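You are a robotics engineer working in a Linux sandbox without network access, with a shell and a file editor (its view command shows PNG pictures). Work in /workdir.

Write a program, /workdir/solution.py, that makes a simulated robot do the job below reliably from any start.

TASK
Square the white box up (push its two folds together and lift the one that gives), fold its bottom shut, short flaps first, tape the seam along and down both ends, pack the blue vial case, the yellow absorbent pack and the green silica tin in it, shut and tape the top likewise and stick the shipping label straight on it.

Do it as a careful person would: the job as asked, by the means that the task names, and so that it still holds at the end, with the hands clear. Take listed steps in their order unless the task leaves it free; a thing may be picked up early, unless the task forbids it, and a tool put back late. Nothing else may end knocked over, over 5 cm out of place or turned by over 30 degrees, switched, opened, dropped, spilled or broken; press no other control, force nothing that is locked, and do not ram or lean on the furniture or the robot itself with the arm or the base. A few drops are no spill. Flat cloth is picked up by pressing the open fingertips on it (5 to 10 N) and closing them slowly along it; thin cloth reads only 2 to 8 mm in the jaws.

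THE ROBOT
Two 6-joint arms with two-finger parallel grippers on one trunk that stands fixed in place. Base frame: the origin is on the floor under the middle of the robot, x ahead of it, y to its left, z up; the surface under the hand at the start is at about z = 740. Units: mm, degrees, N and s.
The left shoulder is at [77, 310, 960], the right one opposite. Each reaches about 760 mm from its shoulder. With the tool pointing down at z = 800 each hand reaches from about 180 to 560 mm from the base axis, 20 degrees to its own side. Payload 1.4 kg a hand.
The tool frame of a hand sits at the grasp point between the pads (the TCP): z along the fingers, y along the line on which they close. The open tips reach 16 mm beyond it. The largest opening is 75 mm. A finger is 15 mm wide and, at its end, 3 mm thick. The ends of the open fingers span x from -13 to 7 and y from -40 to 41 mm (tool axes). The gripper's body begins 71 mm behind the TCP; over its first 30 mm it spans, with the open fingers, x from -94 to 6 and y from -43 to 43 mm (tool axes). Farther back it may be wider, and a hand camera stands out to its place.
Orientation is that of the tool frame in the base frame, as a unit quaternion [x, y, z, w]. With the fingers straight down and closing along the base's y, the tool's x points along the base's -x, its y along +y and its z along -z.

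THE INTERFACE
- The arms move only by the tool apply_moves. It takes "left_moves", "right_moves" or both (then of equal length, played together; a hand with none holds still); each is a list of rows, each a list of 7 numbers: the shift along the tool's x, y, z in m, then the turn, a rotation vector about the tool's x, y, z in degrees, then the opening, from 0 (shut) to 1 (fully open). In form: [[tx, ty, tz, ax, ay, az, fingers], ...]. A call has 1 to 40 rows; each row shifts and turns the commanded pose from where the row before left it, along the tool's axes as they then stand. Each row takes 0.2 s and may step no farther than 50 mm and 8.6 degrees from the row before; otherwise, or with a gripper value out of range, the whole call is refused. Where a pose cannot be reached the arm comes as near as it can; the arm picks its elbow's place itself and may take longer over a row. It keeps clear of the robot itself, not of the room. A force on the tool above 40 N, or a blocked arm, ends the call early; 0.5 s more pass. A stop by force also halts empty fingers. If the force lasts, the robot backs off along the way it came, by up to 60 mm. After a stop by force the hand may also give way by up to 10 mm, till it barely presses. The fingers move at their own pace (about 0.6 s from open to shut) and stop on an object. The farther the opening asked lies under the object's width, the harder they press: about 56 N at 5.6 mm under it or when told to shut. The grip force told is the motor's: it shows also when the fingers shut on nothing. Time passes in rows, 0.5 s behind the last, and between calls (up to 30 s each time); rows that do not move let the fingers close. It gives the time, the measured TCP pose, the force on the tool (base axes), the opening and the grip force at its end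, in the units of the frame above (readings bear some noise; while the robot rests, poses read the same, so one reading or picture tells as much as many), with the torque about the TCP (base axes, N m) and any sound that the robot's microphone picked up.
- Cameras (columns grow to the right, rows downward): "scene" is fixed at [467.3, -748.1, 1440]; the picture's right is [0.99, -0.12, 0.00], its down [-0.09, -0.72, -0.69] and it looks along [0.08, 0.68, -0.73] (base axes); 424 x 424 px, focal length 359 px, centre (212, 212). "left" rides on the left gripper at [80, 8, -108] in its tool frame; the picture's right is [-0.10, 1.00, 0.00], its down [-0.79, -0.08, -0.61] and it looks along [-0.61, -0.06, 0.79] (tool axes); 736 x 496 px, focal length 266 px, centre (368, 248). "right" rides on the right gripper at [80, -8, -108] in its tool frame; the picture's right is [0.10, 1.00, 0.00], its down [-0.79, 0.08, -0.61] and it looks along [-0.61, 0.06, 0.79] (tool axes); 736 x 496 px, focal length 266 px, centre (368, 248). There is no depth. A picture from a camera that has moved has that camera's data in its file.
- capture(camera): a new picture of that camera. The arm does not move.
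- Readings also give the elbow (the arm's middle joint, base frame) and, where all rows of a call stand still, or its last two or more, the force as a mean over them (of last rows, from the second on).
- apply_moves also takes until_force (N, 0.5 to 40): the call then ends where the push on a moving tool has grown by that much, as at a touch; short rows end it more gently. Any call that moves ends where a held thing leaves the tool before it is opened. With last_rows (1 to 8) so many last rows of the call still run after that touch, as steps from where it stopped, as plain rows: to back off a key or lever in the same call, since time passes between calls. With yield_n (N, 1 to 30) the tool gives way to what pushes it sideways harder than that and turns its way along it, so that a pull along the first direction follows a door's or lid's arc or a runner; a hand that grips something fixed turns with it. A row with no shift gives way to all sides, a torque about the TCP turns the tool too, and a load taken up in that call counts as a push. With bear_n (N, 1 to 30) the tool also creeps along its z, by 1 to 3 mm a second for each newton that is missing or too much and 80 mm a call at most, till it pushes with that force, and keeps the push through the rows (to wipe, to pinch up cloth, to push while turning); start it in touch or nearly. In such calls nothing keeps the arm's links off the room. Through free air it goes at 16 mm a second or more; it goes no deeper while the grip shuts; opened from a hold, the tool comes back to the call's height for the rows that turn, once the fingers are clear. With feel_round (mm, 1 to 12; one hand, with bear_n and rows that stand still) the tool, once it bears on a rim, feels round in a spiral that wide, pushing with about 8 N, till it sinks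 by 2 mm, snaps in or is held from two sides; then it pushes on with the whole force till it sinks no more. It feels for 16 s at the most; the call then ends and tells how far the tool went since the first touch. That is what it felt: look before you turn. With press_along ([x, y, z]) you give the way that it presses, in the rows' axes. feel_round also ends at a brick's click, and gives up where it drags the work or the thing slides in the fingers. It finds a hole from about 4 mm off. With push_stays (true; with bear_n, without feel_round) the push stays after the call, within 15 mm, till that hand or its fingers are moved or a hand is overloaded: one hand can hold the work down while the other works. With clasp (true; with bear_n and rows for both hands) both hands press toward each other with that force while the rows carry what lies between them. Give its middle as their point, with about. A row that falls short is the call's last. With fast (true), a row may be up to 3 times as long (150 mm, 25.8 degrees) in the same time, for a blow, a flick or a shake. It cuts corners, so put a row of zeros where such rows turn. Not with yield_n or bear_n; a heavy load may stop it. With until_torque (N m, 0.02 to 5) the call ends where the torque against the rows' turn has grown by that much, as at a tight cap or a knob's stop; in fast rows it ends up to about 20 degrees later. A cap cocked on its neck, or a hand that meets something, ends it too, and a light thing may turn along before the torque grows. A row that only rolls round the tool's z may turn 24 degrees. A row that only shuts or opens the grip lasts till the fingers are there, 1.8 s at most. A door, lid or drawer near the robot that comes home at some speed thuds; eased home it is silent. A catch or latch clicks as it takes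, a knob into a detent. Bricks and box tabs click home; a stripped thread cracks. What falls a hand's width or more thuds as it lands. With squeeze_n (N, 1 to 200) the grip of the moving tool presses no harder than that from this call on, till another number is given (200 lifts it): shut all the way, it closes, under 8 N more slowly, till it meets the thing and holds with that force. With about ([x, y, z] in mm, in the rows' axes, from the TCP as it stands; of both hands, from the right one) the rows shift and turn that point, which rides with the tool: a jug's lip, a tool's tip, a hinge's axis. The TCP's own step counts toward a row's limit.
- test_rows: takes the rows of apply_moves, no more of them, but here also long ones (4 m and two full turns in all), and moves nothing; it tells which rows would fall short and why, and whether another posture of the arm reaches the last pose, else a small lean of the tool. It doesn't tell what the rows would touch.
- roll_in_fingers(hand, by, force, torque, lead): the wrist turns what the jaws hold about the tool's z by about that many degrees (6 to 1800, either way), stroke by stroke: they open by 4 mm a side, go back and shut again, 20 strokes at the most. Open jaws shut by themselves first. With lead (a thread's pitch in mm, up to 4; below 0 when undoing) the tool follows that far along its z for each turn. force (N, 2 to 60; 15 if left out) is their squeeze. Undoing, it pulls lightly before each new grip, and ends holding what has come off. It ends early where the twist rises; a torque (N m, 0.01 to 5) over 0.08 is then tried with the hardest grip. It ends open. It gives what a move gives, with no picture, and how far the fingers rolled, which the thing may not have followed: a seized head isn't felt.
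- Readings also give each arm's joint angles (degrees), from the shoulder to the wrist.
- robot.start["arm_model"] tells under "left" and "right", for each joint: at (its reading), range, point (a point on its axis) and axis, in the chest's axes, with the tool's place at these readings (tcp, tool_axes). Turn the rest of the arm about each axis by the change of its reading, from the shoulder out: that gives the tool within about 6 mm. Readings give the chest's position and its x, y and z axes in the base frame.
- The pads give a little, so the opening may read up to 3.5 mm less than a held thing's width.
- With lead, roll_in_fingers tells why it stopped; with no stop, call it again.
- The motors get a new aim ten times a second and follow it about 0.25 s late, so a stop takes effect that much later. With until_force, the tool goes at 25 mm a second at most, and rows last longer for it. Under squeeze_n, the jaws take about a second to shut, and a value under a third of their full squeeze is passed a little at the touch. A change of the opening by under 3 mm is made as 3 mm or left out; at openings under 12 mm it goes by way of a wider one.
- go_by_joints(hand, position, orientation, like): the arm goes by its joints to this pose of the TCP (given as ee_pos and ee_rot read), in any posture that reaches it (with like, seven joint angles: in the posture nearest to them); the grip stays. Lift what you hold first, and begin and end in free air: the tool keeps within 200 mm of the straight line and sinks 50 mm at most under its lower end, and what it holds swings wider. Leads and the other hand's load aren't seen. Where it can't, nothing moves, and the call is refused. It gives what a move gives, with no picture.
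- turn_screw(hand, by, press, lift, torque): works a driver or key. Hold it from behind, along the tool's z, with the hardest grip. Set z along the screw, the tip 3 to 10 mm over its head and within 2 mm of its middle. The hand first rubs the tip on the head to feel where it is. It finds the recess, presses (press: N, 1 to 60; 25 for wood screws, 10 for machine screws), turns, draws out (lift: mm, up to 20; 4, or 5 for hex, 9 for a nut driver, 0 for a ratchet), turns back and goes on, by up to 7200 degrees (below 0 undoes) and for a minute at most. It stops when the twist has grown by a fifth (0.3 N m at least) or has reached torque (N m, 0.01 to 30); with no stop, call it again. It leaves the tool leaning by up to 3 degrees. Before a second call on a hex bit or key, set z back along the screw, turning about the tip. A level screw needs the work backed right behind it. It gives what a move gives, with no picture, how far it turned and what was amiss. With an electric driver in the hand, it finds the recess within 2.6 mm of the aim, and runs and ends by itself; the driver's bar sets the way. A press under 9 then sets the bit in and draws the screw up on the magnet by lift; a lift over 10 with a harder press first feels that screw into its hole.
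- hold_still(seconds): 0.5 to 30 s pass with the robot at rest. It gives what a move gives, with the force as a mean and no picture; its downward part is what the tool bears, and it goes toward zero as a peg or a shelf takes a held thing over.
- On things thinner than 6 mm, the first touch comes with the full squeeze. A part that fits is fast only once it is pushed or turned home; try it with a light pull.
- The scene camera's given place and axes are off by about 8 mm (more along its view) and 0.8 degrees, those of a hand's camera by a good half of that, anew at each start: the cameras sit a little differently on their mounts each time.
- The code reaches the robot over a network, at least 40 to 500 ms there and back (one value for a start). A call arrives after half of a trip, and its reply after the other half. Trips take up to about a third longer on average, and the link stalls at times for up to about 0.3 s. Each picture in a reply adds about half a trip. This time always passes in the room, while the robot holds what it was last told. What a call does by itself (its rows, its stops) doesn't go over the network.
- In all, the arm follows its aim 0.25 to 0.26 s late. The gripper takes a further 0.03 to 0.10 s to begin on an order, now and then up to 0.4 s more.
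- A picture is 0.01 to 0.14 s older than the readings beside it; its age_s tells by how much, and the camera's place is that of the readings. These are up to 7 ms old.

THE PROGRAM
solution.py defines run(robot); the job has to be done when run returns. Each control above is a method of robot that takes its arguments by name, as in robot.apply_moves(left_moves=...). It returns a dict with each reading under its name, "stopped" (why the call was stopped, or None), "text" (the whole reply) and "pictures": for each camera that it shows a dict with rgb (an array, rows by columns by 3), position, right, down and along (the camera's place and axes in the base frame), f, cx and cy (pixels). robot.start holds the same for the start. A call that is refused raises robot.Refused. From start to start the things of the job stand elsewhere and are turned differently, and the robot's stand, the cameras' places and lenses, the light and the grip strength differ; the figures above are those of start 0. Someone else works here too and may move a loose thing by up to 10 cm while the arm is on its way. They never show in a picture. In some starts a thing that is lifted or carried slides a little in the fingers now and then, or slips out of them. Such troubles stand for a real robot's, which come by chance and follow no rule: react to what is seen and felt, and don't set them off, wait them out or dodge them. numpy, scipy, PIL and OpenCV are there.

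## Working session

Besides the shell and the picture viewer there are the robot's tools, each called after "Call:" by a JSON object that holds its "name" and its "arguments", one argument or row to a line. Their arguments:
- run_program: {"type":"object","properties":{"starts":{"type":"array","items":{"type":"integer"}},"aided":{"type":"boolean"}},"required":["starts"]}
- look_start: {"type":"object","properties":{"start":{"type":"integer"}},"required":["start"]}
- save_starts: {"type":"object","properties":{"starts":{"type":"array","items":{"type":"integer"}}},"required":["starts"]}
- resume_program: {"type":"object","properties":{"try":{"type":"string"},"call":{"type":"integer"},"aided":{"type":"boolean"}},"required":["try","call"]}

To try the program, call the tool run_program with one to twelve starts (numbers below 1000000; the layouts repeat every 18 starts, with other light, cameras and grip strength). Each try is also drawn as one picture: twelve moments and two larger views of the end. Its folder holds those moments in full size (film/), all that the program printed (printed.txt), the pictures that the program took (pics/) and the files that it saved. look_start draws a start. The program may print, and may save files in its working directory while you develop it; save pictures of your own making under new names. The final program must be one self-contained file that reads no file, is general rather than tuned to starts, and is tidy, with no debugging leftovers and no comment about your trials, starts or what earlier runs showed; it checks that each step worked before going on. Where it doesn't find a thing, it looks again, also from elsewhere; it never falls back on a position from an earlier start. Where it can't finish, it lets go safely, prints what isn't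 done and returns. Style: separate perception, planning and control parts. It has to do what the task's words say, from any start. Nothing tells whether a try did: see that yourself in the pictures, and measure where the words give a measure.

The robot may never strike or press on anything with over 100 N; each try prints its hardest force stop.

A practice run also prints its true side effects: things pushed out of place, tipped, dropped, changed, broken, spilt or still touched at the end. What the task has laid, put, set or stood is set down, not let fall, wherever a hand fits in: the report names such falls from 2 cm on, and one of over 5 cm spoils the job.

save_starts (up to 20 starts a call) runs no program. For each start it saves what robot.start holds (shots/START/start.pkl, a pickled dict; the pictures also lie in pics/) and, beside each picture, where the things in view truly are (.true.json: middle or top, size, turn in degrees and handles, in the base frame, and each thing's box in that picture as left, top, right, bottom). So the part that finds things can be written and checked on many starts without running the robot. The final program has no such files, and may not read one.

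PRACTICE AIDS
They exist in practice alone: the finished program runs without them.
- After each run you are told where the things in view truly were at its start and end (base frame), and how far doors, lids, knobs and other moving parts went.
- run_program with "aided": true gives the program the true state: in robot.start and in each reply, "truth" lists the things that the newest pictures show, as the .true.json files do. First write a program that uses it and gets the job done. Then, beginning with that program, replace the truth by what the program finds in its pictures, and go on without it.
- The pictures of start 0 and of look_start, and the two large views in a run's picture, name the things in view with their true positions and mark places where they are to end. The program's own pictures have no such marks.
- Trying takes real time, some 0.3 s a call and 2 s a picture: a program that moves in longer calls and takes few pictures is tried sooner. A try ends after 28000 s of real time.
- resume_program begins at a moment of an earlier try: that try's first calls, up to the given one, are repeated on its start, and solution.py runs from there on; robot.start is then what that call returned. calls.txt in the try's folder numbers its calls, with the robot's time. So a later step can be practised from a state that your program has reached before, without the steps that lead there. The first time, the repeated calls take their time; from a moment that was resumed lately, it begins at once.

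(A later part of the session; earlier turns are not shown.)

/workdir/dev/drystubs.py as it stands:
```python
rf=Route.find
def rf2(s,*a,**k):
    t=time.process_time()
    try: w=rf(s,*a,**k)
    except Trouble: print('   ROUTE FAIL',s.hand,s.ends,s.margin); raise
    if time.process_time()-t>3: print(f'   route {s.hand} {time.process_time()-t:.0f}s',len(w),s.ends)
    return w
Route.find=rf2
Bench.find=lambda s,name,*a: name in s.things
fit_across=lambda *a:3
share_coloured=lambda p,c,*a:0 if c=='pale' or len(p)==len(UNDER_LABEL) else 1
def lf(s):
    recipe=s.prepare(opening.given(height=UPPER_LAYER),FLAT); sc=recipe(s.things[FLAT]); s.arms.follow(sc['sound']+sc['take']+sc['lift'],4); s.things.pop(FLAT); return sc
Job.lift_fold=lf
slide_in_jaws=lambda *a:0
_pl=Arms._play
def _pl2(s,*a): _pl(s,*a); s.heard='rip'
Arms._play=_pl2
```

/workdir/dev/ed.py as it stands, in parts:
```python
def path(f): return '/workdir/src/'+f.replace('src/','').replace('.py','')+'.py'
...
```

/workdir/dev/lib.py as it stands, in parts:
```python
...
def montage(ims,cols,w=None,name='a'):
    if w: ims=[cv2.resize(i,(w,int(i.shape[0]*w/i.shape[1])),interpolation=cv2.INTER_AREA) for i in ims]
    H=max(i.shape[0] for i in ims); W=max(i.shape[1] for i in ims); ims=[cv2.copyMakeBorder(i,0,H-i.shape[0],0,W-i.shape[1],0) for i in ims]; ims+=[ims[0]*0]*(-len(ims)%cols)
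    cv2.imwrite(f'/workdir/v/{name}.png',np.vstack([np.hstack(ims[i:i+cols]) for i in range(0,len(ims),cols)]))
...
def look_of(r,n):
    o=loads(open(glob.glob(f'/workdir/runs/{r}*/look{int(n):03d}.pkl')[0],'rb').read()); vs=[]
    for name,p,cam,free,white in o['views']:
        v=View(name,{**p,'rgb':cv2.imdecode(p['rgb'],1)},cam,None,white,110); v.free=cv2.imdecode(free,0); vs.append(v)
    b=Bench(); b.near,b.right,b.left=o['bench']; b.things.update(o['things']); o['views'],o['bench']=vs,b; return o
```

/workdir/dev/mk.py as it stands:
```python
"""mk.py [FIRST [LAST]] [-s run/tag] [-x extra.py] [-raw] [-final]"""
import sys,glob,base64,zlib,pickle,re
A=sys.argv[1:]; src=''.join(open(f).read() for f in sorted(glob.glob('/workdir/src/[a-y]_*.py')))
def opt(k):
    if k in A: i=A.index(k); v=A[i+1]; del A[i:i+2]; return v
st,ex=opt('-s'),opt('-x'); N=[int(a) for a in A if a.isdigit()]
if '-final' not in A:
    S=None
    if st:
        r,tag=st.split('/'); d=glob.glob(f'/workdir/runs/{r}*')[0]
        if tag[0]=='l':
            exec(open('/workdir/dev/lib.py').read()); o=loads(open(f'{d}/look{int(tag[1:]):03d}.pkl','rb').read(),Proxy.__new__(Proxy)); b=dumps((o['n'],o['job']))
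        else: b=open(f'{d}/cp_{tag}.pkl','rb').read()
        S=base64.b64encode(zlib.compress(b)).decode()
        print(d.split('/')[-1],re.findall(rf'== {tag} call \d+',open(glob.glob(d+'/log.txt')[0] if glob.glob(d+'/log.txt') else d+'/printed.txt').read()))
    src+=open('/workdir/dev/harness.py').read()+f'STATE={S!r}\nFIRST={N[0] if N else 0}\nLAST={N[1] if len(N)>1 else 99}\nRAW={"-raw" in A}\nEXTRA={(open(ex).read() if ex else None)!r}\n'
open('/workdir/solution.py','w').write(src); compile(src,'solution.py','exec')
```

Call:
{"name": "resume_program", "arguments": {
  "try": "104_start37",
  "call": 200,
  "aided": true
}}

```text
start 37: the program ran to its end; ended at 545 s after 34 calls; force stops 0; side effects: none; picture: runs/113_start37/film.png
truly, at the start (base frame, mm): white box middle [521.0, 4.0, 742.0], turned -98.0 degrees; blue vial case middle [455.0, 374.0, 759.0], turned 42.0 degrees; white box inside top [477.0, 10.0, 818.0], turned -98.0 degrees; yellow absorbent pack middle [450.0, 214.0, 755.0], turned -142.0 degrees; green silica tin middle [444.0, -349.0, 758.0], turned -124.0 degrees; shipping label middle [738.0, 274.0, 815.0], turned -89.0 degrees; white box back bottom flap middle [413.0, -132.0, 751.0], turned to 0.0 degrees (shut 90.0, open 0.0); white box left bottom flap middle [442.0, 50.0, 748.0], turned to 0.0 degrees (shut 90.0, open 0.0); white box right bottom flap middle [412.0, -168.0, 744.0], turned to -0.0 degrees (shut 90.0, open 0.0); white box front bottom flap middle [433.0, 16.0, 742.0], turned to 0.0 degrees (shut 90.0, open 0.0); white box left wall middle [526.0, 39.0, 748.0], turned to 2.0 degrees (shut 90.0, open 0.0); white box back wall middle [501.0, -144.0, 751.0], turned to 178.0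 degrees (shut 90.0, open 0.0); white box right wall middle [496.0, -179.0, 744.0], turned to 2.0 degrees (shut 90.0, open 0.0); white box left top flap middle [610.0, 27.0, 748.0], turned to 0.0 degrees (shut 90.0, open 0.0); white box back top flap middle [589.0, -156.0, 751.0], turned to 0.0 degrees (shut 90.0, open 0.0); white box right top flap middle [580.0, -191.0, 744.0], turned to -0.0 degrees (shut 90.0, open 0.0)
truly, at the end (base frame, mm): white box middle [438.0, -218.0, 866.0], turned -45.0 degrees; blue vial case middle [455.0, 374.0, 759.0], turned 42.0 degrees; white box inside top [492.0, -163.0, 911.0], turned -45.0 degrees; yellow absorbent pack middle [410.0, 497.0, 755.0], turned -126.0 degrees; green silica tin middle [444.0, -349.0, 758.0], turned -124.0 degrees; shipping label middle [738.0, 274.0, 815.0], turned -89.0 degrees; red tape gun middle [507.0, -454.0, 769.0], turned 62.0 degrees; white box right wall middle [572.0, -244.0, 866.0], turned to 88.4 degrees (shut 90.0, open 0.0); white box right top flap middle [572.0, -244.0, 782.0], turned to 0.2 degrees (shut 90.0, open 0.0); white box front top flap middle [438.0, -217.0, 778.0], turned to 1.6 degrees (shut 90.0, open 0.0); white box right bottom flap middle [546.0, -216.0, 913.0], turned to 90.0 degrees (shut 90.0, open 0.0); white box front bottom flap middle [465.0, -191.0, 917.0], turned to 90.3 degrees (shut 90.0, open 0.0); white box left wall middle [414.0, -85.0, 866.0], turned to 88.4 degrees (shut 90.0, open 0.0); white box left bottom flap middle [441.0, -113.0, 913.0], turned to 90.0 degrees (shut 90.0, open 0.0); white box left top flap middle [415.0, -86.0, 782.0], turned to 0.8 degrees (shut 90.0, open 0.0); white box back bottom flap middle [522.0, -139.0, 917.0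], turned to 90.3 degrees (shut 90.0, open 0.0)
truly, parts that move: white box back bottom flap turns from 90 (shut) to 0 (open) degrees: 0 at the start, 0 to 90.3 on the way, 90.3 at the end; white box left bottom flap turns from 90 (shut) to 0 (open) degrees: 0 at the start, 0 to 90 on the way, 90 at the end; white box right bottom flap turns from 90 (shut) to 0 (open) degrees: -0 at the start, -0 to 90.1 on the way, 90 at the end; white box front bottom flap turns from 90 (shut) to 0 (open) degrees: 0 at the start, 0 to 90.3 on the way, 90.3 at the end; white box left wall turns from 90 (shut) to 0 (open) degrees: 2 at the start, 2 to 88.5 on the way, 88.4 at the end; white box back wall turns from 90 (shut) to 0 (open) degrees: 178 at the start, 91.5 to 178 on the way, 91.6 at the end; white box right wall turns from 90 (shut) to 0 (open) degrees: 2 at the start, 2 to 88.4 on the way, 88.4 at the end; white box left top flap turns from 90 (shut) to 0 (open) degrees: 0 at the start, 0 to 0.8 on the way, 0.8 at the end
 taping  w3.3 2s  arms@finish21=3 xtures/0@finish21=3
  [202] slide_in_jaws 3.1320506548236526
  [204] box (497,-167,134) tip0 lean0 [90,90,45,46] T (493,-164,134) z866 tip180 wall88 lb88 fb48 bb47 rb88 1s
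  [204] fit_across -3
 taping  w4.2 2s  arms@finish21=4 xtures/0@finish22=4
  [207] heard rip stopped None
  [208] heard rip, rip stopped None
  [213] heard rip, rip, rip, rip, rip stopped None
  [214] heard rip, rip, rip stopped None
  [215] heard rip, rip stopped None
  [216] heard snap stopped None
  [225] pe gun (517,-421,62) T (517,-417,62) z769 0s
  [228] box (497,-166,135) tip0 lean0 [90,90,90,90] T (493,-168,136) z866 tip180 wall88 lb90 fb90 bb90 rb90 1s
1.0 1.0
== 99 call 234 t=540
END cpu 7
```

```bash
cd /workdir && grep "start_tape" runs/113_start37/moves.txt | cut -c1-140; grep " tape " runs/104_start37/moves.txt | head -8 | cut -c1-140
```

```text
205 start_tape 2r | l at [433 -100 1014] off [1.7 1.2 -0.9] 0d ask [0 0 0] push [0 0 1] F [-4 3 -2] w 75.0 | r at [611 -287 894] off [-1.3 1
206 start_tape 31r | l at [447 -115 919] off [-1.4 4.6 -9.2] 2d ask [0 0 -26] push [-2 2 -20] F [0 1 25] w 74.3
207 start_tape 38r | r at [570 -243 913] off [15.2 -11.6 -1.9] 3d ask [0 0 0] push [-2 -1 7] F [3 -1 -4] w 21.8
208 start_tape 28r | r at [514 -185 931] off [15.2 -5.2 4.3] 3d ask [0 0 -6] push [-2 -1 -1] F [4 -1 5] w 21.8
209 start_tape 14r | l at [447 -115 954] off [3.1 -0.9 1.9] 1d ask [0 0 0] push [0 0 0] F [-5 5 -3] w 75.0 | r at [514 -185 931] off [14.9 -
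210 start_tape 13r | l at [503 -98 960] off [1.9 0.6 2.1] 0d ask [0 0 0] push [0 -3 0] F [-1 0 2] w 44.1
211 start_tape 9r | l at [503 -98 919] off [1.9 -0.1 0. ] 0d ask [0 0 -12] push [0 0 -12] F [2 -1 13] w 44.1 | r at [514 -185 931] off [14.2
199 tape 30r | r at [658 -294 1079] off [1.1 -0.3 -4.8] 1d ask [0 0 0] push [-2 -2 5] F [8 -2 -3] w 21.8 | l at [436 -103 1018] off [2.6 -0.
203 tape 2r | l at [434 -100 1014] off [1.5 0. -0.8] 0d ask [0 0 0] push [0 0 1] F [5 -5 2] w 75.0 | r at [612 -286 894] off [-0.7 2.3 -3.8]
204 tape 31r | l at [447 -115 919] off [-1.9 3.7 -9.3] 2d ask [0 0 -26] push [-2 2 -19] F [0 0 25] w 74.3
206 tape 44r | r at [571 -243 941] off [6.4 0.4 1.9] 1d ask [0 0 0] push [-1 -2 5] F [0 -2 -1] w 21.8
207 tape 26r | r at [514 -184 931] off [58.1 -64.7 -0.3] 15d ask [0 0 -6] push [-8 5 6] F [9 -5 0] w 22.1
208 tape 14r | l at [447 -115 954] off [2.5 0.9 2.7] 1d ask [0 0 0] push [0 0 -2] F [-3 4 -2] w 75.0 | r at [514 -184 931] off [-5.6 -10.9 -
209 tape 15r | l at [493 -85 960] off [2.3 1.2 -2.9] 1d ask [0 0 0] push [0 -1 1] F [8 -2 0] w 44.1
210 tape 15r | l at [493 -84 919] off [-0. 1.2 -8.8] 2d ask [0 0 -28] push [1 2 -26] F [0 -1 26] w 44.1 | r at [514 -184 931] off [-6.3 -10.
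```

```bash
cd /workdir && cat > dev/t2.py <<'E'
import sys,glob,re
sys.path.insert(0,'dev')
from lib import *
ims=[]
for r,ns in (('104_start37',(200,201,202)),('111_',(202,203,204))):
    for n in ns:
        o=look_of(r,n); v=o['views'][0]; im=v.rgb[:,:,::-1]
        ims.append(cv2.resize(im,(600,404)) if v.name!='scene' else cv2.resize(im[60:260,60:357],(600,404)))
montage(ims,3,480)
E
export OMP_NUM_THREADS=1; python dev/t2.py; sed -n '/^def gun_model/,/^$/p' src/c_models.py; sed -n 95,116p src/c_models.py
```

```text
def gun_model():
    """The gun lies on its side, with its x from the handle toward the roller."""
    return joined(cuboid((129, 22, 28), "red", HANDLE, 9), drum(ROLLER_RADIUS, 48, "dark", ROLLER),
                  drum(54, 48, "orange", (0, 0, 30), hollow=38), drum(HUB_RADIUS, 0, "red", HUB))

    """Its x lies along the folds, and the fold that gives is at y = -185."""
    corners = []
    for side in (-1, 1):
        corners += [((126.8 * side, -178, 13), (126.8 * side, 28, 13)),
                    ((123 * side, 43, 12.7), (123 * side, 178, 7.8)),
                    ((58 * side, -183.5, 13), (120 * side, -183.5, 13)),
                    ((56 * side, 182.7, 7.8), (118 * side, 182.7, 7.8))]
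    return joined(outline(corners), skin_of(cuboid((246, 366, 0), "white", (0, 0, 7), 14)))


def gun_model():
    """The gun lies on its side, with its x from the handle toward the roller."""
    return joined(cuboid((129, 22, 28), "red", HANDLE, 9), drum(ROLLER_RADIUS, 48, "dark", ROLLER),
                  drum(54, 48, "orange", (0, 0, 30), hollow=38), drum(HUB_RADIUS, 0, "red", HUB))


# The tape on its way from the roll to the roller.
LOOSE_TAPE = cuboid((106, 0, 48), "orange", spacing=5).at(Frame((52, -63, 29), rot_z(-9.5)))
FEEDER_BODY = cuboid((107, 118, 73), "dark", (4.7, 0, 36.5))
MODELS = {
    CASE: cuboid(ITEM_SIZE[CASE], "blue", (0, 0, 19), 7),
    PACK: cuboid(ITEM_SIZE[PACK], "yellow", (0, 0, 15), 7),
```

View /workdir/v/a.png

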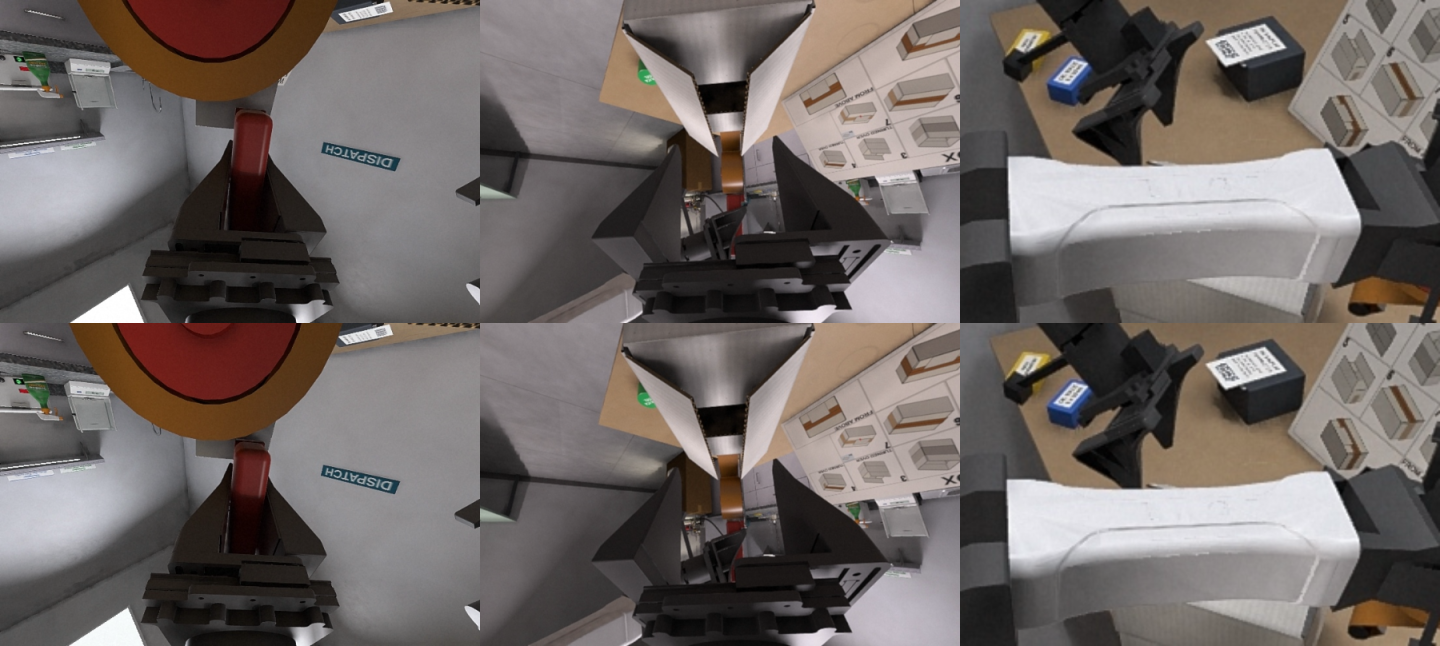

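```bash
cd /workdir && export OMP_NUM_THREADS=1 && python dev/mk.py && python dev/dry.py 4 2>&1 | tail -3 | cut -c1-200; python dev/mk.py
```

```text
                           ^^^^^^^^^^^^^^^^^^^^^^^^^^^^^^^^^^^^^^^^^^
ValueError: need at least one array to concatenate
```

Call:
{"name": "run_program", "arguments": {
  "starts": [23,26,37,39,40,41,42,43],
  "aided": true
}}

```text
start 23: the program ran to its end; ended at 1354 s after 633 calls; force stops 0; side effects: none; picture: runs/114_start23/film.png
truly, at the start (base frame, mm): blue vial case middle [534.0, 458.0, 759.0], turned 82.0 degrees; white box inside top [396.0, 45.0, 818.0], turned -107.0 degrees; yellow absorbent pack middle [338.0, 268.0, 755.0], turned 180.0 degrees; green silica tin middle [335.0, -242.0, 758.0], turned -113.0 degrees; shipping label middle [591.0, 262.0, 815.0], turned -60.0 degrees; white box back bottom flap middle [310.0, -86.0, 751.0], turned to 0.0 degrees (shut 90.0, open 0.0); white box back wall middle [395.0, -111.0, 751.0], turned to 178.0 degrees (shut 90.0, open 0.0); white box front bottom flap middle [353.0, 58.0, 742.0], turned to 0.0 degrees (shut 90.0, open 0.0); white box left bottom flap middle [367.0, 90.0, 748.0], turned to 0.0 degrees (shut 90.0, open 0.0); white box left wall middle [448.0, 66.0, 748.0], turned to 2.0 degrees (shut 90.0, open 0.0); white box back top flap middle [480.0, -137.0, 751.0], turned to 0.0 degrees (shut 90.0, open 0.0); white box front top flap middle [523.0, 7.0, 742.0], turned to 0.0 degrees (shut 90.0, open 0.0); white box left top flap middle [530.0, 42.0, 748.0], turned to 0.0 degrees (shut 90.0, open 0.0); label feeder middle [614.0, 275.0, 777.0], turned -60.0 degrees
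truly, at the end (base frame, mm): white box middle [542.0, -7.0, 792.0], turned -62.0 degrees; shipping label middle [448.0, -58.0, 845.0], turned -151.0 degrees; white box back top flap middle [440.0, -62.0, 843.0], turned to 90.3 degrees (shut 90.0, open 0.0); white box back wall middle [406.0, -80.0, 792.0], turned to 90.7 degrees (shut 90.0, open 0.0); white box left top flap middle [440.0, 22.0, 839.0], turned to 90.0 degrees (shut 90.0, open 0.0); white box right top flap middle [508.0, -109.0, 839.0], turned to 90.0 degrees (shut 90.0, open 0.0); white box left wall middle [422.0, 55.0, 792.0], turned to 89.3 degrees (shut 90.0, open 0.0); white box right wall middle [526.0, -143.0, 792.0], turned to 89.3 degrees (shut 90.0, open 0.0); white box front top flap middle [508.0, -25.0, 843.0], turned to 90.2 degrees (shut 90.0, open 0.0); white box back bottom flap middle [440.0, -62.0, 742.0], turned to 90.0 degrees (shut 90.0, open 0.0); red tape gun middle [560.0, -339.0, 769.0], turned 14.0 degrees; label feeder middle [614.0, 275.0, 777.0], turned -60.0 degrees
truly, parts that move: white box back bottom flap turns from 90 (shut) to 0 (open) degrees: 0 at the start, -1.5 to 90.3 on the way, 90 at the end; white box back wall turns from 90 (shut) to 0 (open) degrees: 178 at the start, 66.4 to 178 on the way, 90.7 at the end; white box front bottom flap turns from 90 (shut) to 0 (open) degrees: 0 at the start, -1.5 to 90.3 on the way, 90 at the end; white box left bottom flap turns from 90 (shut) to 0 (open) degrees: 0 at the start, -0.4 to 152.1 on the way, 89.7 at the end; white box left wall turns from 90 (shut) to 0 (open) degrees: 2 at the start, 2 to 113.6 on the way, 89.3 at the end; white box back top flap turns from 90 (shut) to 0 (open) degrees: 0 at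 the start, 0 to 90.3 on the way, 90.3 at the end; white box front top flap turns from 90 (shut) to 0 (open) degrees: 0 at the start, -8.4 to 90.3 on the way, 90.2 at the end; white box left top flap turns from 90 (shut) to 0 (open) degrees: 0 at the start, -1.7 to 150.2 on the way, 90 at the end
[511] A try failed, as the tape gun has slid in the fingers.
[633] END cpu 196

start 26: the program ran to its end; ended at 1150 s after 526 calls; force stops 0; side effects: none; picture: runs/114_start26/film.png
truly, at the start (base frame, mm): blue vial case middle [363.0, 235.0, 759.0], turned -110.0 degrees; white box inside top [422.0, 5.0, 818.0], turned -112.0 degrees; yellow absorbent pack middle [465.0, 426.0, 755.0], turned -24.0 degrees; green silica tin middle [313.0, -290.0, 758.0], turned -86.0 degrees; shipping label middle [485.0, 254.0, 815.0], turned -72.0 degrees; white box back bottom flap middle [325.0, -118.0, 751.0], turned to 0.0 degrees (shut 90.0, open 0.0); white box right bottom flap middle [316.0, -152.0, 744.0], turned to -0.0 degrees (shut 90.0, open 0.0); white box front bottom flap middle [381.0, 22.0, 742.0], turned to 0.0 degrees (shut 90.0, open 0.0); label feeder middle [510.0, 262.0, 777.0], turned -72.0 degrees; white box left bottom flap middle [398.0, 53.0, 748.0], turned to 0.0 degrees (shut 90.0, open 0.0); white box back wall middle [408.0, -151.0, 751.0], turned to 178.0 degrees (shut 90.0, open 0.0); white box right wall middle [395.0, -183.0, 744.0], turned to 2.0 degrees (shut 90.0, open 0.0); white box left wall middle [477.0, 21.0, 748.0], turned to 2.0 degrees (shut 90.0, open 0.0); white box back top flap middle [490.0, -184.0, 751.0], turned to 0.0 degrees (shut 90.0, open 0.0); white box right top flap middle [474.0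, -215.0, 744.0], turned to -0.0 degrees (shut 90.0, open 0.0); white box front top flap middle [546.0, -44.0, 742.0], turned to 0.0 degrees (shut 90.0, open 0.0)
truly, at the end (base frame, mm): white box middle [536.0, -136.0, 792.0], turned -47.0 degrees; blue vial case middle [511.0, -159.0, 766.0], turned -42.0 degrees; green silica tin middle [507.0, -162.0, 803.0], turned 56.0 degrees; shipping label middle [485.0, 254.0, 815.0], turned -72.0 degrees; white box back top flap middle [445.0, -223.0, 869.0], turned to 47.1 degrees (shut 90.0, open 0.0); white box left top flap middle [430.0, -136.0, 841.0], turned to 87.1 degrees (shut 90.0, open 0.0); white box back wall middle [425.0, -243.0, 792.0], turned to 90.6 degrees (shut 90.0, open 0.0); white box front top flap middle [516.0, -155.0, 869.0], turned to 46.4 degrees (shut 90.0, open 0.0); white box left wall middle [404.0, -108.0, 792.0], turned to 89.4 degrees (shut 90.0, open 0.0); white box right top flap middle [531.0, -243.0, 840.0], turned to 88.6 degrees (shut 90.0, open 0.0); white box back bottom flap middle [453.0, -216.0, 742.0], turned to 90.0 degrees (shut 90.0, open 0.0); label feeder middle [510.0, 262.0, 777.0], turned -72.0 degrees; white box right wall middle [557.0, -271.0, 792.0], turned to 89.4 degrees (shut 90.0, open 0.0)
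truly, parts that move: white box back bottom flap turns from 90 (shut) to 0 (open) degrees: 0 at the start, -0.8 to 90.3 on the way, 90 at the end; white box right bottom flap turns from 90 (shut) to 0 (open) degrees: -0 at the start, -0.1 to 136.1 on the way, 89.7 at the end; white box front bottom flap turns from 90 (shut) to 0 (open) degrees: 0 at the start, -1.1 to 90.3 on the way, 90 at the end; white box left bottom flap turns from 90 (shut) to 0 (open) degrees: 0 at the start, -1.5 to 151.3 on the way, 89.7 at the end; white box back wall turns from 90 (shut) to 0 (open) degrees: 178 at the start, 66.7 to 178 on the way, 90.6 at the end; white box right wall turns from 90 (shut) to 0 (open) degrees: 2 at the start, 2 to 113.3 on the way, 89.4 at the end; white box left wall turns from 90 (shut) to 0 (open) degrees: 2 at the start, 2 to 113.3 on the way, 89.4 at the end; white box back top flap turns from 90 (shut) to 0 (open) degrees: 0 at the start, -0.4 to 90.3 on the way, 47.1 at the end
[463] A try failed, as a move was stopped: stopped in row 13 (right hand): the held thing left the tool; the commanded pose is now the measured one.
[476]  FAIL taking_gun (706,-479,72) marg1@ready0=181 xtures/0@take2=54
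[476]  FAIL parking_gun (706,-479,72) marg1@ready0=161 xtures/0@ready0=51 box/2@carry6=11
[476] A try failed, as there is no room to work on the tape gun.
[486]  FAIL taking_gun (706,-479,72) marg1@ready0=181 xtures/0@take2=54
[486]  FAIL parking_gun (706,-479,72) marg1@ready0=161 xtures/0@ready0=51 box/2@carry7=11
[486] A try failed, as there is no room to work on the tape gun.
[496]  FAIL taking_gun (706,-479,72) marg1@ready0=181 xtures/0@take2=54
[496]  FAIL parking_gun (706,-479,72) marg1@ready0=161 xtures/0@ready0=51 box/2@carry7=11
[496] A try failed, as there is no room to work on the tape gun.
[506]  FAIL taking_gun (706,-479,72) marg1@ready0=181 xtures/0@take2=54
[506]  FAIL parking_gun (706,-479,72) marg1@ready0=161 xtures/0@ready0=51 box/2@carry6=11
[506] A try failed, as there is no room to work on the tape gun.
[516]  FAIL taking_gun (706,-479,72) marg1@ready0=181 xtures/0@take2=54
[516]  FAIL parking_gun (706,-479,72) marg1@ready0=161 xtures/0@ready0=51 box/2@carry6=11
[516] A try failed, as there is no room to work on the tape gun.
[526]  FAIL taking_gun (706,-479,72) marg1@ready0=181 xtures/0@take2=54
[526]  FAIL parking_gun (706,-479,72) marg1@ready0=161 xtures/0@ready0=51 box/2@carry6=11
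[526] A try failed, as there is no room to work on the tape gun.
[526] ERR Trouble('7 tries in a row failed') ['persist:2521']

start 37: the program ran to its end; ended at 1511 s after 656 calls; force stops 1, the hardest at 46 N; side effects: none; picture: runs/114_start37/film.png
truly, at the start (base frame, mm): white box middle [521.0, 4.0, 742.0], turned -98.0 degrees; blue vial case middle [455.0, 374.0, 759.0], turned 42.0 degrees; white box inside top [477.0, 10.0, 818.0], turned -98.0 degrees; yellow absorbent pack middle [450.0, 214.0, 755.0], turned -142.0 degrees; green silica tin middle [444.0, -349.0, 758.0], turned -124.0 degrees; shipping label middle [738.0, 274.0, 815.0], turned -89.0 degrees; white box back bottom flap middle [413.0, -132.0, 751.0], turned to 0.0 degrees (shut 90.0, open 0.0); white box left bottom flap middle [442.0, 50.0, 748.0], turned to 0.0 degrees (shut 90.0, open 0.0); white box right bottom flap middle [412.0, -168.0, 744.0], turned to -0.0 degrees (shut 90.0, open 0.0); white box front bottom flap middle [433.0, 16.0, 742.0], turned to 0.0 degrees (shut 90.0, open 0.0); white box left wall middle [526.0, 39.0, 748.0], turned to 2.0 degrees (shut 90.0, open 0.0); white box back wall middle [501.0, -144.0, 751.0], turned to 178.0 degrees (shut 90.0, open 0.0); white box right wall middle [496.0, -179.0, 744.0], turned to 2.0 degrees (shut 90.0, open 0.0); white box left top flap middle [610.0, 27.0, 748.0], turned to 0.0 degrees (shut 90.0, open 0.0); white box back top flap middle [589.0, -156.0, 751.0], turned to 0.0 degrees (shut 90.0, open 0.0); white box right top flap middle [580.0, -191.0, 744.0], turned to -0.0 degrees (shut 90.0, open 0.0)
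truly, at the end (base frame, mm): white box middle [552.0, -117.0, 792.0], turned -47.0 degrees; shipping label middle [472.0, -192.0, 845.0], turned -138.0 degrees; white box back top flap middle [471.0, -200.0, 843.0], turned to 90.3 degrees (shut 90.0, open 0.0); white box left top flap middle [448.0, -117.0, 839.0], turned to 90.0 degrees (shut 90.0, open 0.0); white box back wall middle [443.0, -226.0, 792.0], turned to 92.0 degrees (shut 90.0, open 0.0); white box left wall middle [421.0, -90.0, 792.0], turned to 88.0 degrees (shut 90.0, open 0.0); white box front top flap middle [524.0, -143.0, 843.0], turned to 90.3 degrees (shut 90.0, open 0.0); white box right top flap middle [547.0, -226.0, 839.0], turned to 90.0 degrees (shut 90.0, open 0.0); white box back bottom flap middle [471.0, -200.0, 742.0], turned to 90.0 degrees (shut 90.0, open 0.0); white box right wall middle [574.0, -253.0, 792.0], turned to 88.0 degrees (shut 90.0, open 0.0)
truly, parts that move: white box back bottom flap turns from 90 (shut) to 0 (open) degrees: 0 at the start, -1.5 to 90.3 on the way, 90 at the end; white box left bottom flap turns from 90 (shut) to 0 (open) degrees: 0 at the start, -0.4 to 148.6 on the way, 89.7 at the end; white box right bottom flap turns from 90 (shut) to 0 (open) degrees: -0 at the start, -1.6 to 133.9 on the way, 89.7 at the end; white box front bottom flap turns from 90 (shut) to 0 (open) degrees: 0 at the start, -1.5 to 90.3 on the way, 90 at the end; white box left wall turns from 90 (shut) to 0 (open) degrees: 2 at the start, 2 to 104.1 on the way, 88 at the end; white box back wall turns from 90 (shut) to 0 (open) degrees: 178 at the start, 75.9 to 178 on the way, 92 at the end; white box right wall turns from 90 (shut) to 0 (open) degrees: 2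 at the start, 2 to 92.5 on the way, 88 at the end; white box left top flap turns from 90 (shut) to 0 (open) degrees: 0 at the start, -1.4 to 151.6 on the way, 90 at the end
[43] A try failed, as a move was stopped: stopped in row 12 (left hand): the force on the tool passed its limit at 46 N (the readings are from after the stop); the commanded pose is now the measured one.
[253] A try failed, as the tape gun has slid in the fingers.
[545] A try failed, as the tape gun has slid in the fingers.
[656] END cpu 209

start 39: the program ran to its end; ended at 1187 s after 575 calls; force stops 0; side effects: none; picture: runs/114_start39/film.png
truly, at the start (base frame, mm): white box middle [479.0, 126.0, 742.0], turned -80.0 degrees; blue vial case middle [466.0, 339.0, 759.0], turned 81.0 degrees; white box inside top [435.0, 118.0, 818.0], turned -80.0 degrees; yellow absorbent pack middle [543.0, 507.0, 755.0], turned -157.0 degrees; green silica tin middle [482.0, -202.0, 758.0], turned -80.0 degrees; shipping label middle [663.0, 347.0, 815.0], turned -121.0 degrees; white box back bottom flap middle [418.0, -37.0, 751.0], turned to 0.0 degrees (shut 90.0, open 0.0); white box front bottom flap middle [391.0, 111.0, 742.0], turned to 0.0 degrees (shut 90.0, open 0.0); white box left bottom flap middle [389.0, 146.0, 748.0], turned to 0.0 degrees (shut 90.0, open 0.0); white box back wall middle [505.0, -21.0, 751.0], turned to 178.0 degrees (shut 90.0, open 0.0); white box left wall middle [473.0, 161.0, 748.0], turned to 2.0 degrees (shut 90.0, open 0.0); white box back top flap middle [593.0, -5.0, 751.0], turned to 0.0 degrees (shut 90.0, open 0.0); white box front top flap middle [566.0, 142.0, 742.0], turned to 0.0 degrees (shut 90.0, open 0.0);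 white box left top flap middle [556.0, 176.0, 748.0], turned to 0.0 degrees (shut 90.0, open 0.0)
truly, at the end (base frame, mm): white box middle [552.0, -105.0, 792.0], turned -47.0 degrees; shipping label middle [473.0, -179.0, 845.0], turned -136.0 degrees; white box back top flap middle [469.0, -185.0, 843.0], turned to 90.3 degrees (shut 90.0, open 0.0); white box left top flap middle [447.0, -104.0, 839.0], turned to 90.0 degrees (shut 90.0, open 0.0); white box back wall middle [441.0, -211.0, 792.0], turned to 90.9 degrees (shut 90.0, open 0.0); white box left wall middle [420.0, -76.0, 792.0], turned to 89.1 degrees (shut 90.0, open 0.0); white box front top flap middle [524.0, -131.0, 843.0], turned to 90.3 degrees (shut 90.0, open 0.0); white box back bottom flap middle [469.0, -185.0, 742.0], turned to 90.0 degrees (shut 90.0, open 0.0)
truly, parts that move: white box back bottom flap turns from 90 (shut) to 0 (open) degrees: 0 at the start, -1.5 to 90.3 on the way, 90 at the end; white box front bottom flap turns from 90 (shut) to 0 (open) degrees: 0 at the start, -1.5 to 90.3 on the way, 90 at the end; white box left bottom flap turns from 90 (shut) to 0 (open) degrees: 0 at the start, 0 to 148.9 on the way, 89.8 at the end; white box back wall turns from 90 (shut) to 0 (open) degrees: 178 at the start, 65.9 to 178 on the way, 90.9 at the end; white box left wall turns from 90 (shut) to 0 (open) degrees: 2 at the start, 2 to 114.1 on the way, 89.1 at the end; white box back top flap turns from 90 (shut) to 0 (open) degrees: 0 at the start, -0.9 to 90.3 on the way, 90.3 at the end; white box front top flap turns from 90 (shut) to 0 (open) degrees: 0 at the start, -8.1 to 90.3 on the way, 90.3 at the end; white box left top flap turns from 90 (shut) to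 0 (open) degrees: 0 at the start, -1.5 to 150.7 on the way, 90 at the end
[575] END cpu 164

start 40: the program ran to its end; ended at 1465 s after 622 calls; force stops 1, the hardest at 40 N; side effects: none; picture: runs/114_start40/film.png
truly, at the start (base frame, mm): white box middle [495.0, -25.0, 742.0], turned -90.0 degrees; blue vial case middle [490.0, 277.0, 759.0], turned 91.0 degrees; white box inside top [450.0, -25.0, 818.0], turned -90.0 degrees; yellow absorbent pack middle [490.0, 149.0, 755.0], turned -100.0 degrees; green silica tin middle [400.0, -365.0, 758.0], turned -90.0 degrees; shipping label middle [615.0, 240.0, 815.0], turned -90.0 degrees; red tape gun middle [529.0, -446.0, 769.0], turned 10.0 degrees; white box right bottom flap middle [410.0, -210.0, 744.0], turned to -0.0 degrees (shut 90.0, open 0.0); white box back bottom flap middle [406.0, -175.0, 751.0], turned to 0.0 degrees (shut 90.0, open 0.0); white box back wall middle [495.0, -175.0, 751.0], turned to 178.0 degrees (shut 90.0, open 0.0)
truly, at the end (base frame, mm): white box middle [553.0, -116.0, 792.0], turned -50.0 degrees; shipping label middle [473.0, -185.0, 845.0], turned -141.0 degrees; white box back top flap middle [469.0, -195.0, 843.0], turned to 90.3 degrees (shut 90.0, open 0.0); white box back wall middle [440.0, -219.0, 792.0], turned to 92.1 degrees (shut 90.0, open 0.0); white box left top flap middle [450.0, -111.0, 839.0], turned to 90.0 degrees (shut 90.0, open 0.0); white box left wall middle [424.0, -83.0, 792.0], turned to 87.9 degrees (shut 90.0, open 0.0); white box front top flap middle [524.0, -141.0, 843.0], turned to 90.3 degrees (shut 90.0, open 0.0); white box back bottom flap middle [469.0, -195.0, 742.0], turned to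 90.0 degrees (shut 90.0, open 0.0); label feeder middle [641.0, 240.0, 777.0], turned -90.0 degrees; red tape gun middle [531.0, -444.0, 769.0], turned 10.0 degrees
truly, parts that move: white box right bottom flap turns from 90 (shut) to 0 (open) degrees: -0 at the start, -2.1 to 136.1 on the way, 89.7 at the end; white box back bottom flap turns from 90 (shut) to 0 (open) degrees: 0 at the start, -1.4 to 90.3 on the way, 90 at the end; white box back wall turns from 90 (shut) to 0 (open) degrees: 178 at the start, 65.3 to 178 on the way, 92.1 at the end; white box left bottom flap turns from 90 (shut) to 0 (open) degrees: 0 at the start, -0.5 to 155 on the way, 89.8 at the end; white box front bottom flap turns from 90 (shut) to 0 (open) degrees: 0 at the start, 0 to 90.3 on the way, 90 at the end; white box left wall turns from 90 (shut) to 0 (open) degrees: 2 at the start, 2 to 114.7 on the way, 87.9 at the end; white box left top flap turns from 90 (shut) to 0 (open) degrees: 0 at the start, -1.5 to 157 on the way, 90 at the end; white box back top flap turns from 90 (shut) to 0 (open) degrees: 0 at the start, -1.2 to 90.3 on the way, 90.3 at the end
[289]  FAIL packing (411,78,80) body1@lower6=13
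[320] A try failed, as a move was stopped: stopped in row 14 (left hand): the held thing left the tool; the commanded pose is now the measured one.
[343] A try failed, as a move was stopped: stopped in row 4 (left hand): the force on the tool passed its limit at 40 N (the readings are from after the stop); the commanded pose is now the measured one.
[622] END cpu 200

start 41: the program ran to its end; ended at 1407 s after 684 calls; force stops 0; side effects: none; picture: runs/114_start41/film.png
truly, at the start (base frame, mm): blue vial case middle [534.0, 458.0, 759.0], turned 82.0 degrees; white box inside top [396.0, 45.0, 818.0], turned -107.0 degrees; yellow absorbent pack middle [338.0, 268.0, 755.0], turned 180.0 degrees; green silica tin middle [335.0, -242.0, 758.0], turned -113.0 degrees; shipping label middle [591.0, 262.0, 815.0], turned -60.0 degrees; white box back bottom flap middle [310.0, -86.0, 751.0], turned to 0.0 degrees (shut 90.0, open 0.0); white box front bottom flap middle [353.0, 58.0, 742.0], turned to 0.0 degrees (shut 90.0, open 0.0); white box back wall middle [395.0, -111.0, 751.0], turned to 178.0 degrees (shut 90.0, open 0.0); white box left bottom flap middle [367.0, 90.0, 748.0], turned to 0.0 degrees (shut 90.0, open 0.0); white box left wall middle [448.0, 66.0, 748.0], turned to 2.0 degrees (shut 90.0, open 0.0); white box back top flap middle [480.0, -137.0, 751.0], turned to 0.0 degrees (shut 90.0, open 0.0); white box front top flap middle [523.0, 7.0, 742.0], turned to 0.0 degrees (shut 90.0, open 0.0); white box left top flap middle [530.0, 42.0, 748.0], turned to 0.0 degrees (shut 90.0, open 0.0); label feeder middle [614.0, 275.0, 777.0], turned -60.0 degrees
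truly, at the end (base frame, mm): white box middle [540.0, -7.0, 792.0], turned -61.0 degrees; shipping label middle [444.0, -59.0, 845.0], turned -150.0 degrees; white box back top flap middle [439.0, -63.0, 843.0], turned to 90.3 degrees (shut 90.0, open 0.0); white box back wall middle [406.0, -81.0, 792.0], turned to 90.2 degrees (shut 90.0, open 0.0); white box left top flap middle [438.0, 20.0, 839.0], turned to 89.9 degrees (shut 90.0, open 0.0); white box right top flap middle [509.0, -109.0, 839.0], turned to 90.0 degrees (shut 90.0, open 0.0); white box left wall middle [419.0, 54.0, 792.0], turned to 89.8 degrees (shut 90.0, open 0.0); white box right wall middle [527.0, -142.0, 792.0], turned to 89.8 degrees (shut 90.0, open 0.0); white box front top flap middle [507.0, -26.0, 843.0], turned to 90.2 degrees (shut 90.0, open 0.0); white box back bottom flap middle [439.0, -63.0, 742.0], turned to 90.0 degrees (shut 90.0, open 0.0); red tape gun middle [559.0, -340.0, 769.0], turned 14.0 degrees; label feeder middle [614.0, 275.0, 777.0], turned -60.0 degrees
truly, parts that move: white box back bottom flap turns from 90 (shut) to 0 (open) degrees: 0 at the start, -1.4 to 90.3 on the way, 90 at the end; white box front bottom flap turns from 90 (shut) to 0 (open) degrees: 0 at the start, -0.9 to 90.3 on the way, 90 at the end; white box back wall turns from 90 (shut) to 0 (open) degrees: 178 at the start, 66.4 to 178 on the way, 90.2 at the end; white box left bottom flap turns from 90 (shut) to 0 (open) degrees: 0 at the start, -0.7 to 150.3 on the way, 89.7 at the end; white box left wall turns from 90 (shut) to 0 (open) degrees: 2 at the start, 2 to 113.6 on the way, 89.8 at the end; white box back top flap turns from 90 (shut) to 0 (open) degrees: 0 at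 the start, 0 to 90.3 on the way, 90.3 at the end; white box front top flap turns from 90 (shut) to 0 (open) degrees: 0 at the start, -8.7 to 90.3 on the way, 90.2 at the end; white box left top flap turns from 90 (shut) to 0 (open) degrees: 0 at the start, -0.3 to 144.7 on the way, 89.9 at the end
[106] A try failed, as no room can be made to work on the flat box.
[559] A try failed, as the tape gun has slid in the fingers.
[684] END cpu 228

start 42: the program ran to its end; ended at 1528 s after 734 calls; force stops 0; side effects: none; picture: runs/114_start42/film.png
truly, at the start (base frame, mm): blue vial case middle [594.0, 175.0, 759.0], turned -166.0 degrees; white box inside top [400.0, 25.0, 818.0], turned -90.0 degrees; yellow absorbent pack middle [339.0, 218.0, 755.0], turned 116.0 degrees; green silica tin middle [350.0, -315.0, 758.0], turned -90.0 degrees; shipping label middle [565.0, 290.0, 815.0], turned -90.0 degrees; white box back bottom flap middle [356.0, -125.0, 751.0], turned to 0.0 degrees (shut 90.0, open 0.0); white box right bottom flap middle [360.0, -160.0, 744.0], turned to -0.0 degrees (shut 90.0, open 0.0); white box back wall middle [445.0, -125.0, 751.0], turned to 178.0 degrees (shut 90.0, open 0.0); white box front bottom flap middle [356.0, 25.0, 742.0], turned to 0.0 degrees (shut 90.0, open 0.0); white box left bottom flap middle [360.0, 60.0, 748.0], turned to 0.0 degrees (shut 90.0, open 0.0); white box right wall middle [445.0, -160.0, 744.0], turned to 2.0 degrees (shut 90.0, open 0.0); white box left wall middle [445.0, 60.0, 748.0], turned to 2.0 degrees (shut 90.0, open 0.0); white box back top flap middle [534.0, -125.0, 751.0], turned to 0.0 degrees (shut 90.0, open 0.0); white box front top flap middle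 [534.0, 25.0, 742.0], turned to 0.0 degrees (shut 90.0, open 0.0); white box left top flap middle [530.0, 60.0, 748.0], turned to 0.0 degrees (shut 90.0, open 0.0); label feeder middle [591.0, 290.0, 777.0], turned -90.0 degrees
truly, at the end (base frame, mm): white box middle [548.0, -118.0, 792.0], turned -43.0 degrees; shipping label middle [480.0, -197.0, 845.0], turned -133.0 degrees; white box back top flap middle [470.0, -204.0, 843.0], turned to 90.3 degrees (shut 90.0, open 0.0); white box left top flap middle [442.0, -125.0, 839.0], turned to 90.0 degrees (shut 90.0, open 0.0); white box back wall middle [444.0, -232.0, 792.0], turned to 90.4 degrees (shut 90.0, open 0.0); white box left wall middle [414.0, -99.0, 792.0], turned to 89.6 degrees (shut 90.0, open 0.0); white box front top flap middle [522.0, -146.0, 843.0], turned to 90.3 degrees (shut 90.0, open 0.0); white box right top flap middle [550.0, -225.0, 839.0], turned to 90.0 degrees (shut 90.0, open 0.0); white box right wall middle [578.0, -251.0, 792.0], turned to 89.6 degrees (shut 90.0, open 0.0); red tape gun middle [491.0, -402.0, 769.0], turned 12.0 degrees; label feeder middle [591.0, 290.0, 777.0], turned -90.0 degrees
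truly, parts that move: white box back bottom flap turns from 90 (shut) to 0 (open) degrees: 0 at the start, -1.5 to 90.3 on the way, 90 at the end; white box right bottom flap turns from 90 (shut) to 0 (open) degrees: -0 at the start, -0.7 to 134.2 on the way, 89.7 at the end; white box back wall turns from 90 (shut) to 0 (open) degrees: 178 at the start, 66 to 178 on the way, 90.4 at the end; white box front bottom flap turns from 90 (shut) to 0 (open) degrees: 0 at the start, -1.5 to 90.3 on the way, 90 at the end; white box left bottom flap turns from 90 (shut) to 0 (open) degrees: 0 at the start, 0 to 150.8 on the way, 89.7 at the end; white box right wall turns from 90 (shut) to 0 (open) degrees: 2 at the start, 2 to 90.1 on the way, 89.6 at the end; white box left wall turns from 90 (shut) to 0 (open) degrees: 2 at the start, 2 to 114 on the way, 89.6 at the end; white box back top flap turns from 90 (shut) to 0 (open) degrees: 0 at the start, 0 to 90.3 on the way, 90.3 at the end
[218] A try failed, as the tape gun has slid in the fingers.
[355] A try failed, as the blue vial case is not to be seen in the box.
[390] A try failed, as the blue vial case is not to be seen in the box.
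[425] A try failed, as the blue vial case is not to be seen in the box.
[460] A try failed, as the blue vial case is not to be seen in the box.
[734] END cpu 196

start 43: the program ran to its end; ended at 1325 s after 613 calls; force stops 0; side effects: none; picture: runs/114_start43/film.png
truly, at the start (base frame, mm): blue vial case middle [489.0, 252.0, 759.0], turned 105.0 degrees; white box inside top [446.0, 53.0, 818.0], turned -109.0 degrees; yellow absorbent pack middle [377.0, 250.0, 755.0], turned -12.0 degrees; green silica tin middle [418.0, -256.0, 758.0], turned -96.0 degrees; shipping label middle [611.0, 263.0, 815.0], turned -80.0 degrees; white box left bottom flap middle [420.0, 99.0, 748.0], turned to 0.0 degrees (shut 90.0, open 0.0); white box back bottom flap middle [356.0, -75.0, 751.0], turned to 0.0 degrees (shut 90.0, open 0.0); white box right bottom flap middle [348.0, -109.0, 744.0], turned to -0.0 degrees (shut 90.0, open 0.0); white box front bottom flap middle [405.0, 67.0, 742.0], turned to 0.0 degrees (shut 90.0, open 0.0); white box back wall middle [440.0, -104.0, 751.0], turned to 178.0 degrees (shut 90.0, open 0.0); white box left wall middle [500.0, 71.0, 748.0], turned to 2.0 degrees (shut 90.0, open 0.0); white box right wall middle [428.0, -137.0, 744.0], turned to 2.0 degrees (shut 90.0, open 0.0); label feeder middle [636.0, 268.0, 777.0], turned -80.0 degrees; white box back top flap middle [524.0, -133.0, 751.0], turned to 0.0 degrees (shut 90.0, open 0.0); white box right top flap middle [509.0, -165.0, 744.0], turned to -0.0 degrees (shut 90.0, open 0.0); white box left top flap middle [580.0, 44.0, 748.0], turned to 0.0 degrees (shut 90.0, open 0.0)
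truly, at the end (base frame, mm): white box middle [557.0, -129.0, 792.0], turned -49.0 degrees; shipping label middle [478.0, -200.0, 845.0], turned -137.0 degrees; white box back top flap middle [471.0, -207.0, 843.0], turned to 90.3 degrees (shut 90.0, open 0.0); white box left top flap middle [451.0, -125.0, 839.0], turned to 90.0 degrees (shut 90.0, open 0.0); white box back wall middle [442.0, -232.0, 792.0], turned to 90.6 degrees (shut 90.0, open 0.0); white box left wall middle [425.0, -97.0, 792.0], turned to 89.4 degrees (shut 90.0, open 0.0); white box front top flap middle [528.0, -155.0, 843.0], turned to 90.2 degrees (shut 90.0, open 0.0); white box right top flap middle [548.0, -236.0, 839.0], turned to 90.0 degrees (shut 90.0, open 0.0); white box back bottom flap middle [471.0, -207.0, 742.0], turned to 90.0 degrees (shut 90.0, open 0.0); white box right wall middle [573.0, -265.0, 792.0], turned to 89.4 degrees (shut 90.0, open 0.0); red tape gun middle [551.0, -350.0, 769.0], turned 0.0 degrees; label feeder middle [636.0, 268.0, 777.0], turned -80.0 degrees
truly, parts that move: white box left bottom flap turns from 90 (shut) to 0 (open) degrees: 0 at the start, 0 to 149.9 on the way, 89.7 at the end; white box back bottom flap turns from 90 (shut) to 0 (open) degrees: 0 at the start, -1.4 to 90.3 on the way, 90 at the end; white box right bottom flap turns from 90 (shut) to 0 (open) degrees: -0 at the start, -0.4 to 130.6 on the way, 89.7 at the end; white box front bottom flap turns from 90 (shut) to 0 (open) degrees: 0 at the start, -0.1 to 90.3 on the way, 90 at the end; white box back wall turns from 90 (shut) to 0 (open) degrees: 178 at the start, 67.6 to 178 on the way, 90.6 at the end; white box left wall turns from 90 (shut) to 0 (open)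 degrees: 2 at the start, 2 to 112.4 on the way, 89.4 at the end; white box right wall turns from 90 (shut) to 0 (open) degrees: 2 at the start, 2 to 112.4 on the way, 89.4 at the end; white box back top flap turns from 90 (shut) to 0 (open) degrees: 0 at the start, -0.4 to 90.3 on the way, 90.3 at the end
[371] A try failed, as the box has been moved.
[613] END cpu 212
```

```bash
cd /workdir; export OMP_NUM_THREADS=1; cat dev/dry.py | head -60; python dev/dry.py 4 2>&1 | tail -22 | cut -c1-160 | grep -v "\^\^"
```

```text
"""whole job on a perfect follower, from the true layouts: dry.py N... [-f FIRST]"""
exec(open('/workdir/dev/lib.py').read())
sys.path.insert(0,'/workdir/dev'); import fake,os
os.chdir('/tmp')
def load_bench(b,n):
    if n[0]=='r':
        o=loads(open(glob.glob(f'/workdir/runs/{n[1:]}*/cp_1.pkl')[0],'rb').read())[1].bench; b.near,b.right,b.left=o.near,o.right,o.left; b.things.update(o.things); print(b.near,b.right,b.left,[show(t) for t in b.things.values()]); return
    b.near,b.right,b.left,T=pickle.load(open(f'/workdir/dev/bench{n}.pkl','rb'))
    for k,v in T.items(): b.put(thing_at(k,level(*v)))
WHY_SHIFT=True; instrument(); start=pickle.load(open('/workdir/shots/4/start.pkl','rb'))
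Worker.glance=lambda s,name,*a,**k: name in s.things
Eyes.look=lambda s,*a,**k: []
snap=lambda *a:0
pick=Worker.pick_up
def pick2(s,name,hand,*a,**k):
    R_.robot.floor[hand]=HOLDING[name].width; pick(s,name,hand,*a,**k)
Worker.pick_up=pick2
grip=Arms.grip
def grip2(s,squeeze=None,**g):
    for h,v in g.items():
        if v>0.05: R_.robot.floor[h]=0
    grip(s,squeeze,**g)
Arms.grip=grip2
if os.path.exists('/workdir/dev/drystubs.py'): exec(open('/workdir/dev/drystubs.py').read())
for n in sys.argv[1:]:
    R_=Proxy(fake.make(globals(),start)); JOB=job=Job(R_); load_bench(job.bench,n); print('START',n,flush=True); t0=time.time()
    job.arms.travel(TRUNK,**postured(SURVEY[-1],HANDS))
    try:
        for k,(what,step) in list(enumerate(job.steps()))[1:]:
            print('==',k,what,R_.n,round(R_.clock),flush=True); loads(dumps((R_.n,JOB))); step()
        print('DONE',n,R_.n,round(R_.clock),round(time.time()-t0))
    except Exception: print('BROKE',n,traceback.format_exc()[-300:])
 bending  w1.2 0s  
 bending  w1.2 0s  
 folding_short  w1.2 0s  
== 4 shut and tape the bottom 56 159
 parking_gun  w0.0 0s  
   here (396,-22,88) marg1@finish21=127 marg2@leave28=75 arms@finish18=58 held@finish17=26 xtures/0@finish24=10
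 taping ->(492,-173,137) w2.2 5s  
 shifting  w2.9 1s  
 taping  w2.2 0s  
 bending  w0.3 1s  
 bending  w1.5 1s  
 folding_long  w0.3 0s  
 taping  w0.3 1s  
 taking_gun  w0.0 0s  
 taping  w0.3 1s  
 taping  w0.3 0s  
BROKE 4 xels) * across).sum(1)
                           for view, index, pixels, across in pairs])
ValueError: need at least one array to concatenate
```

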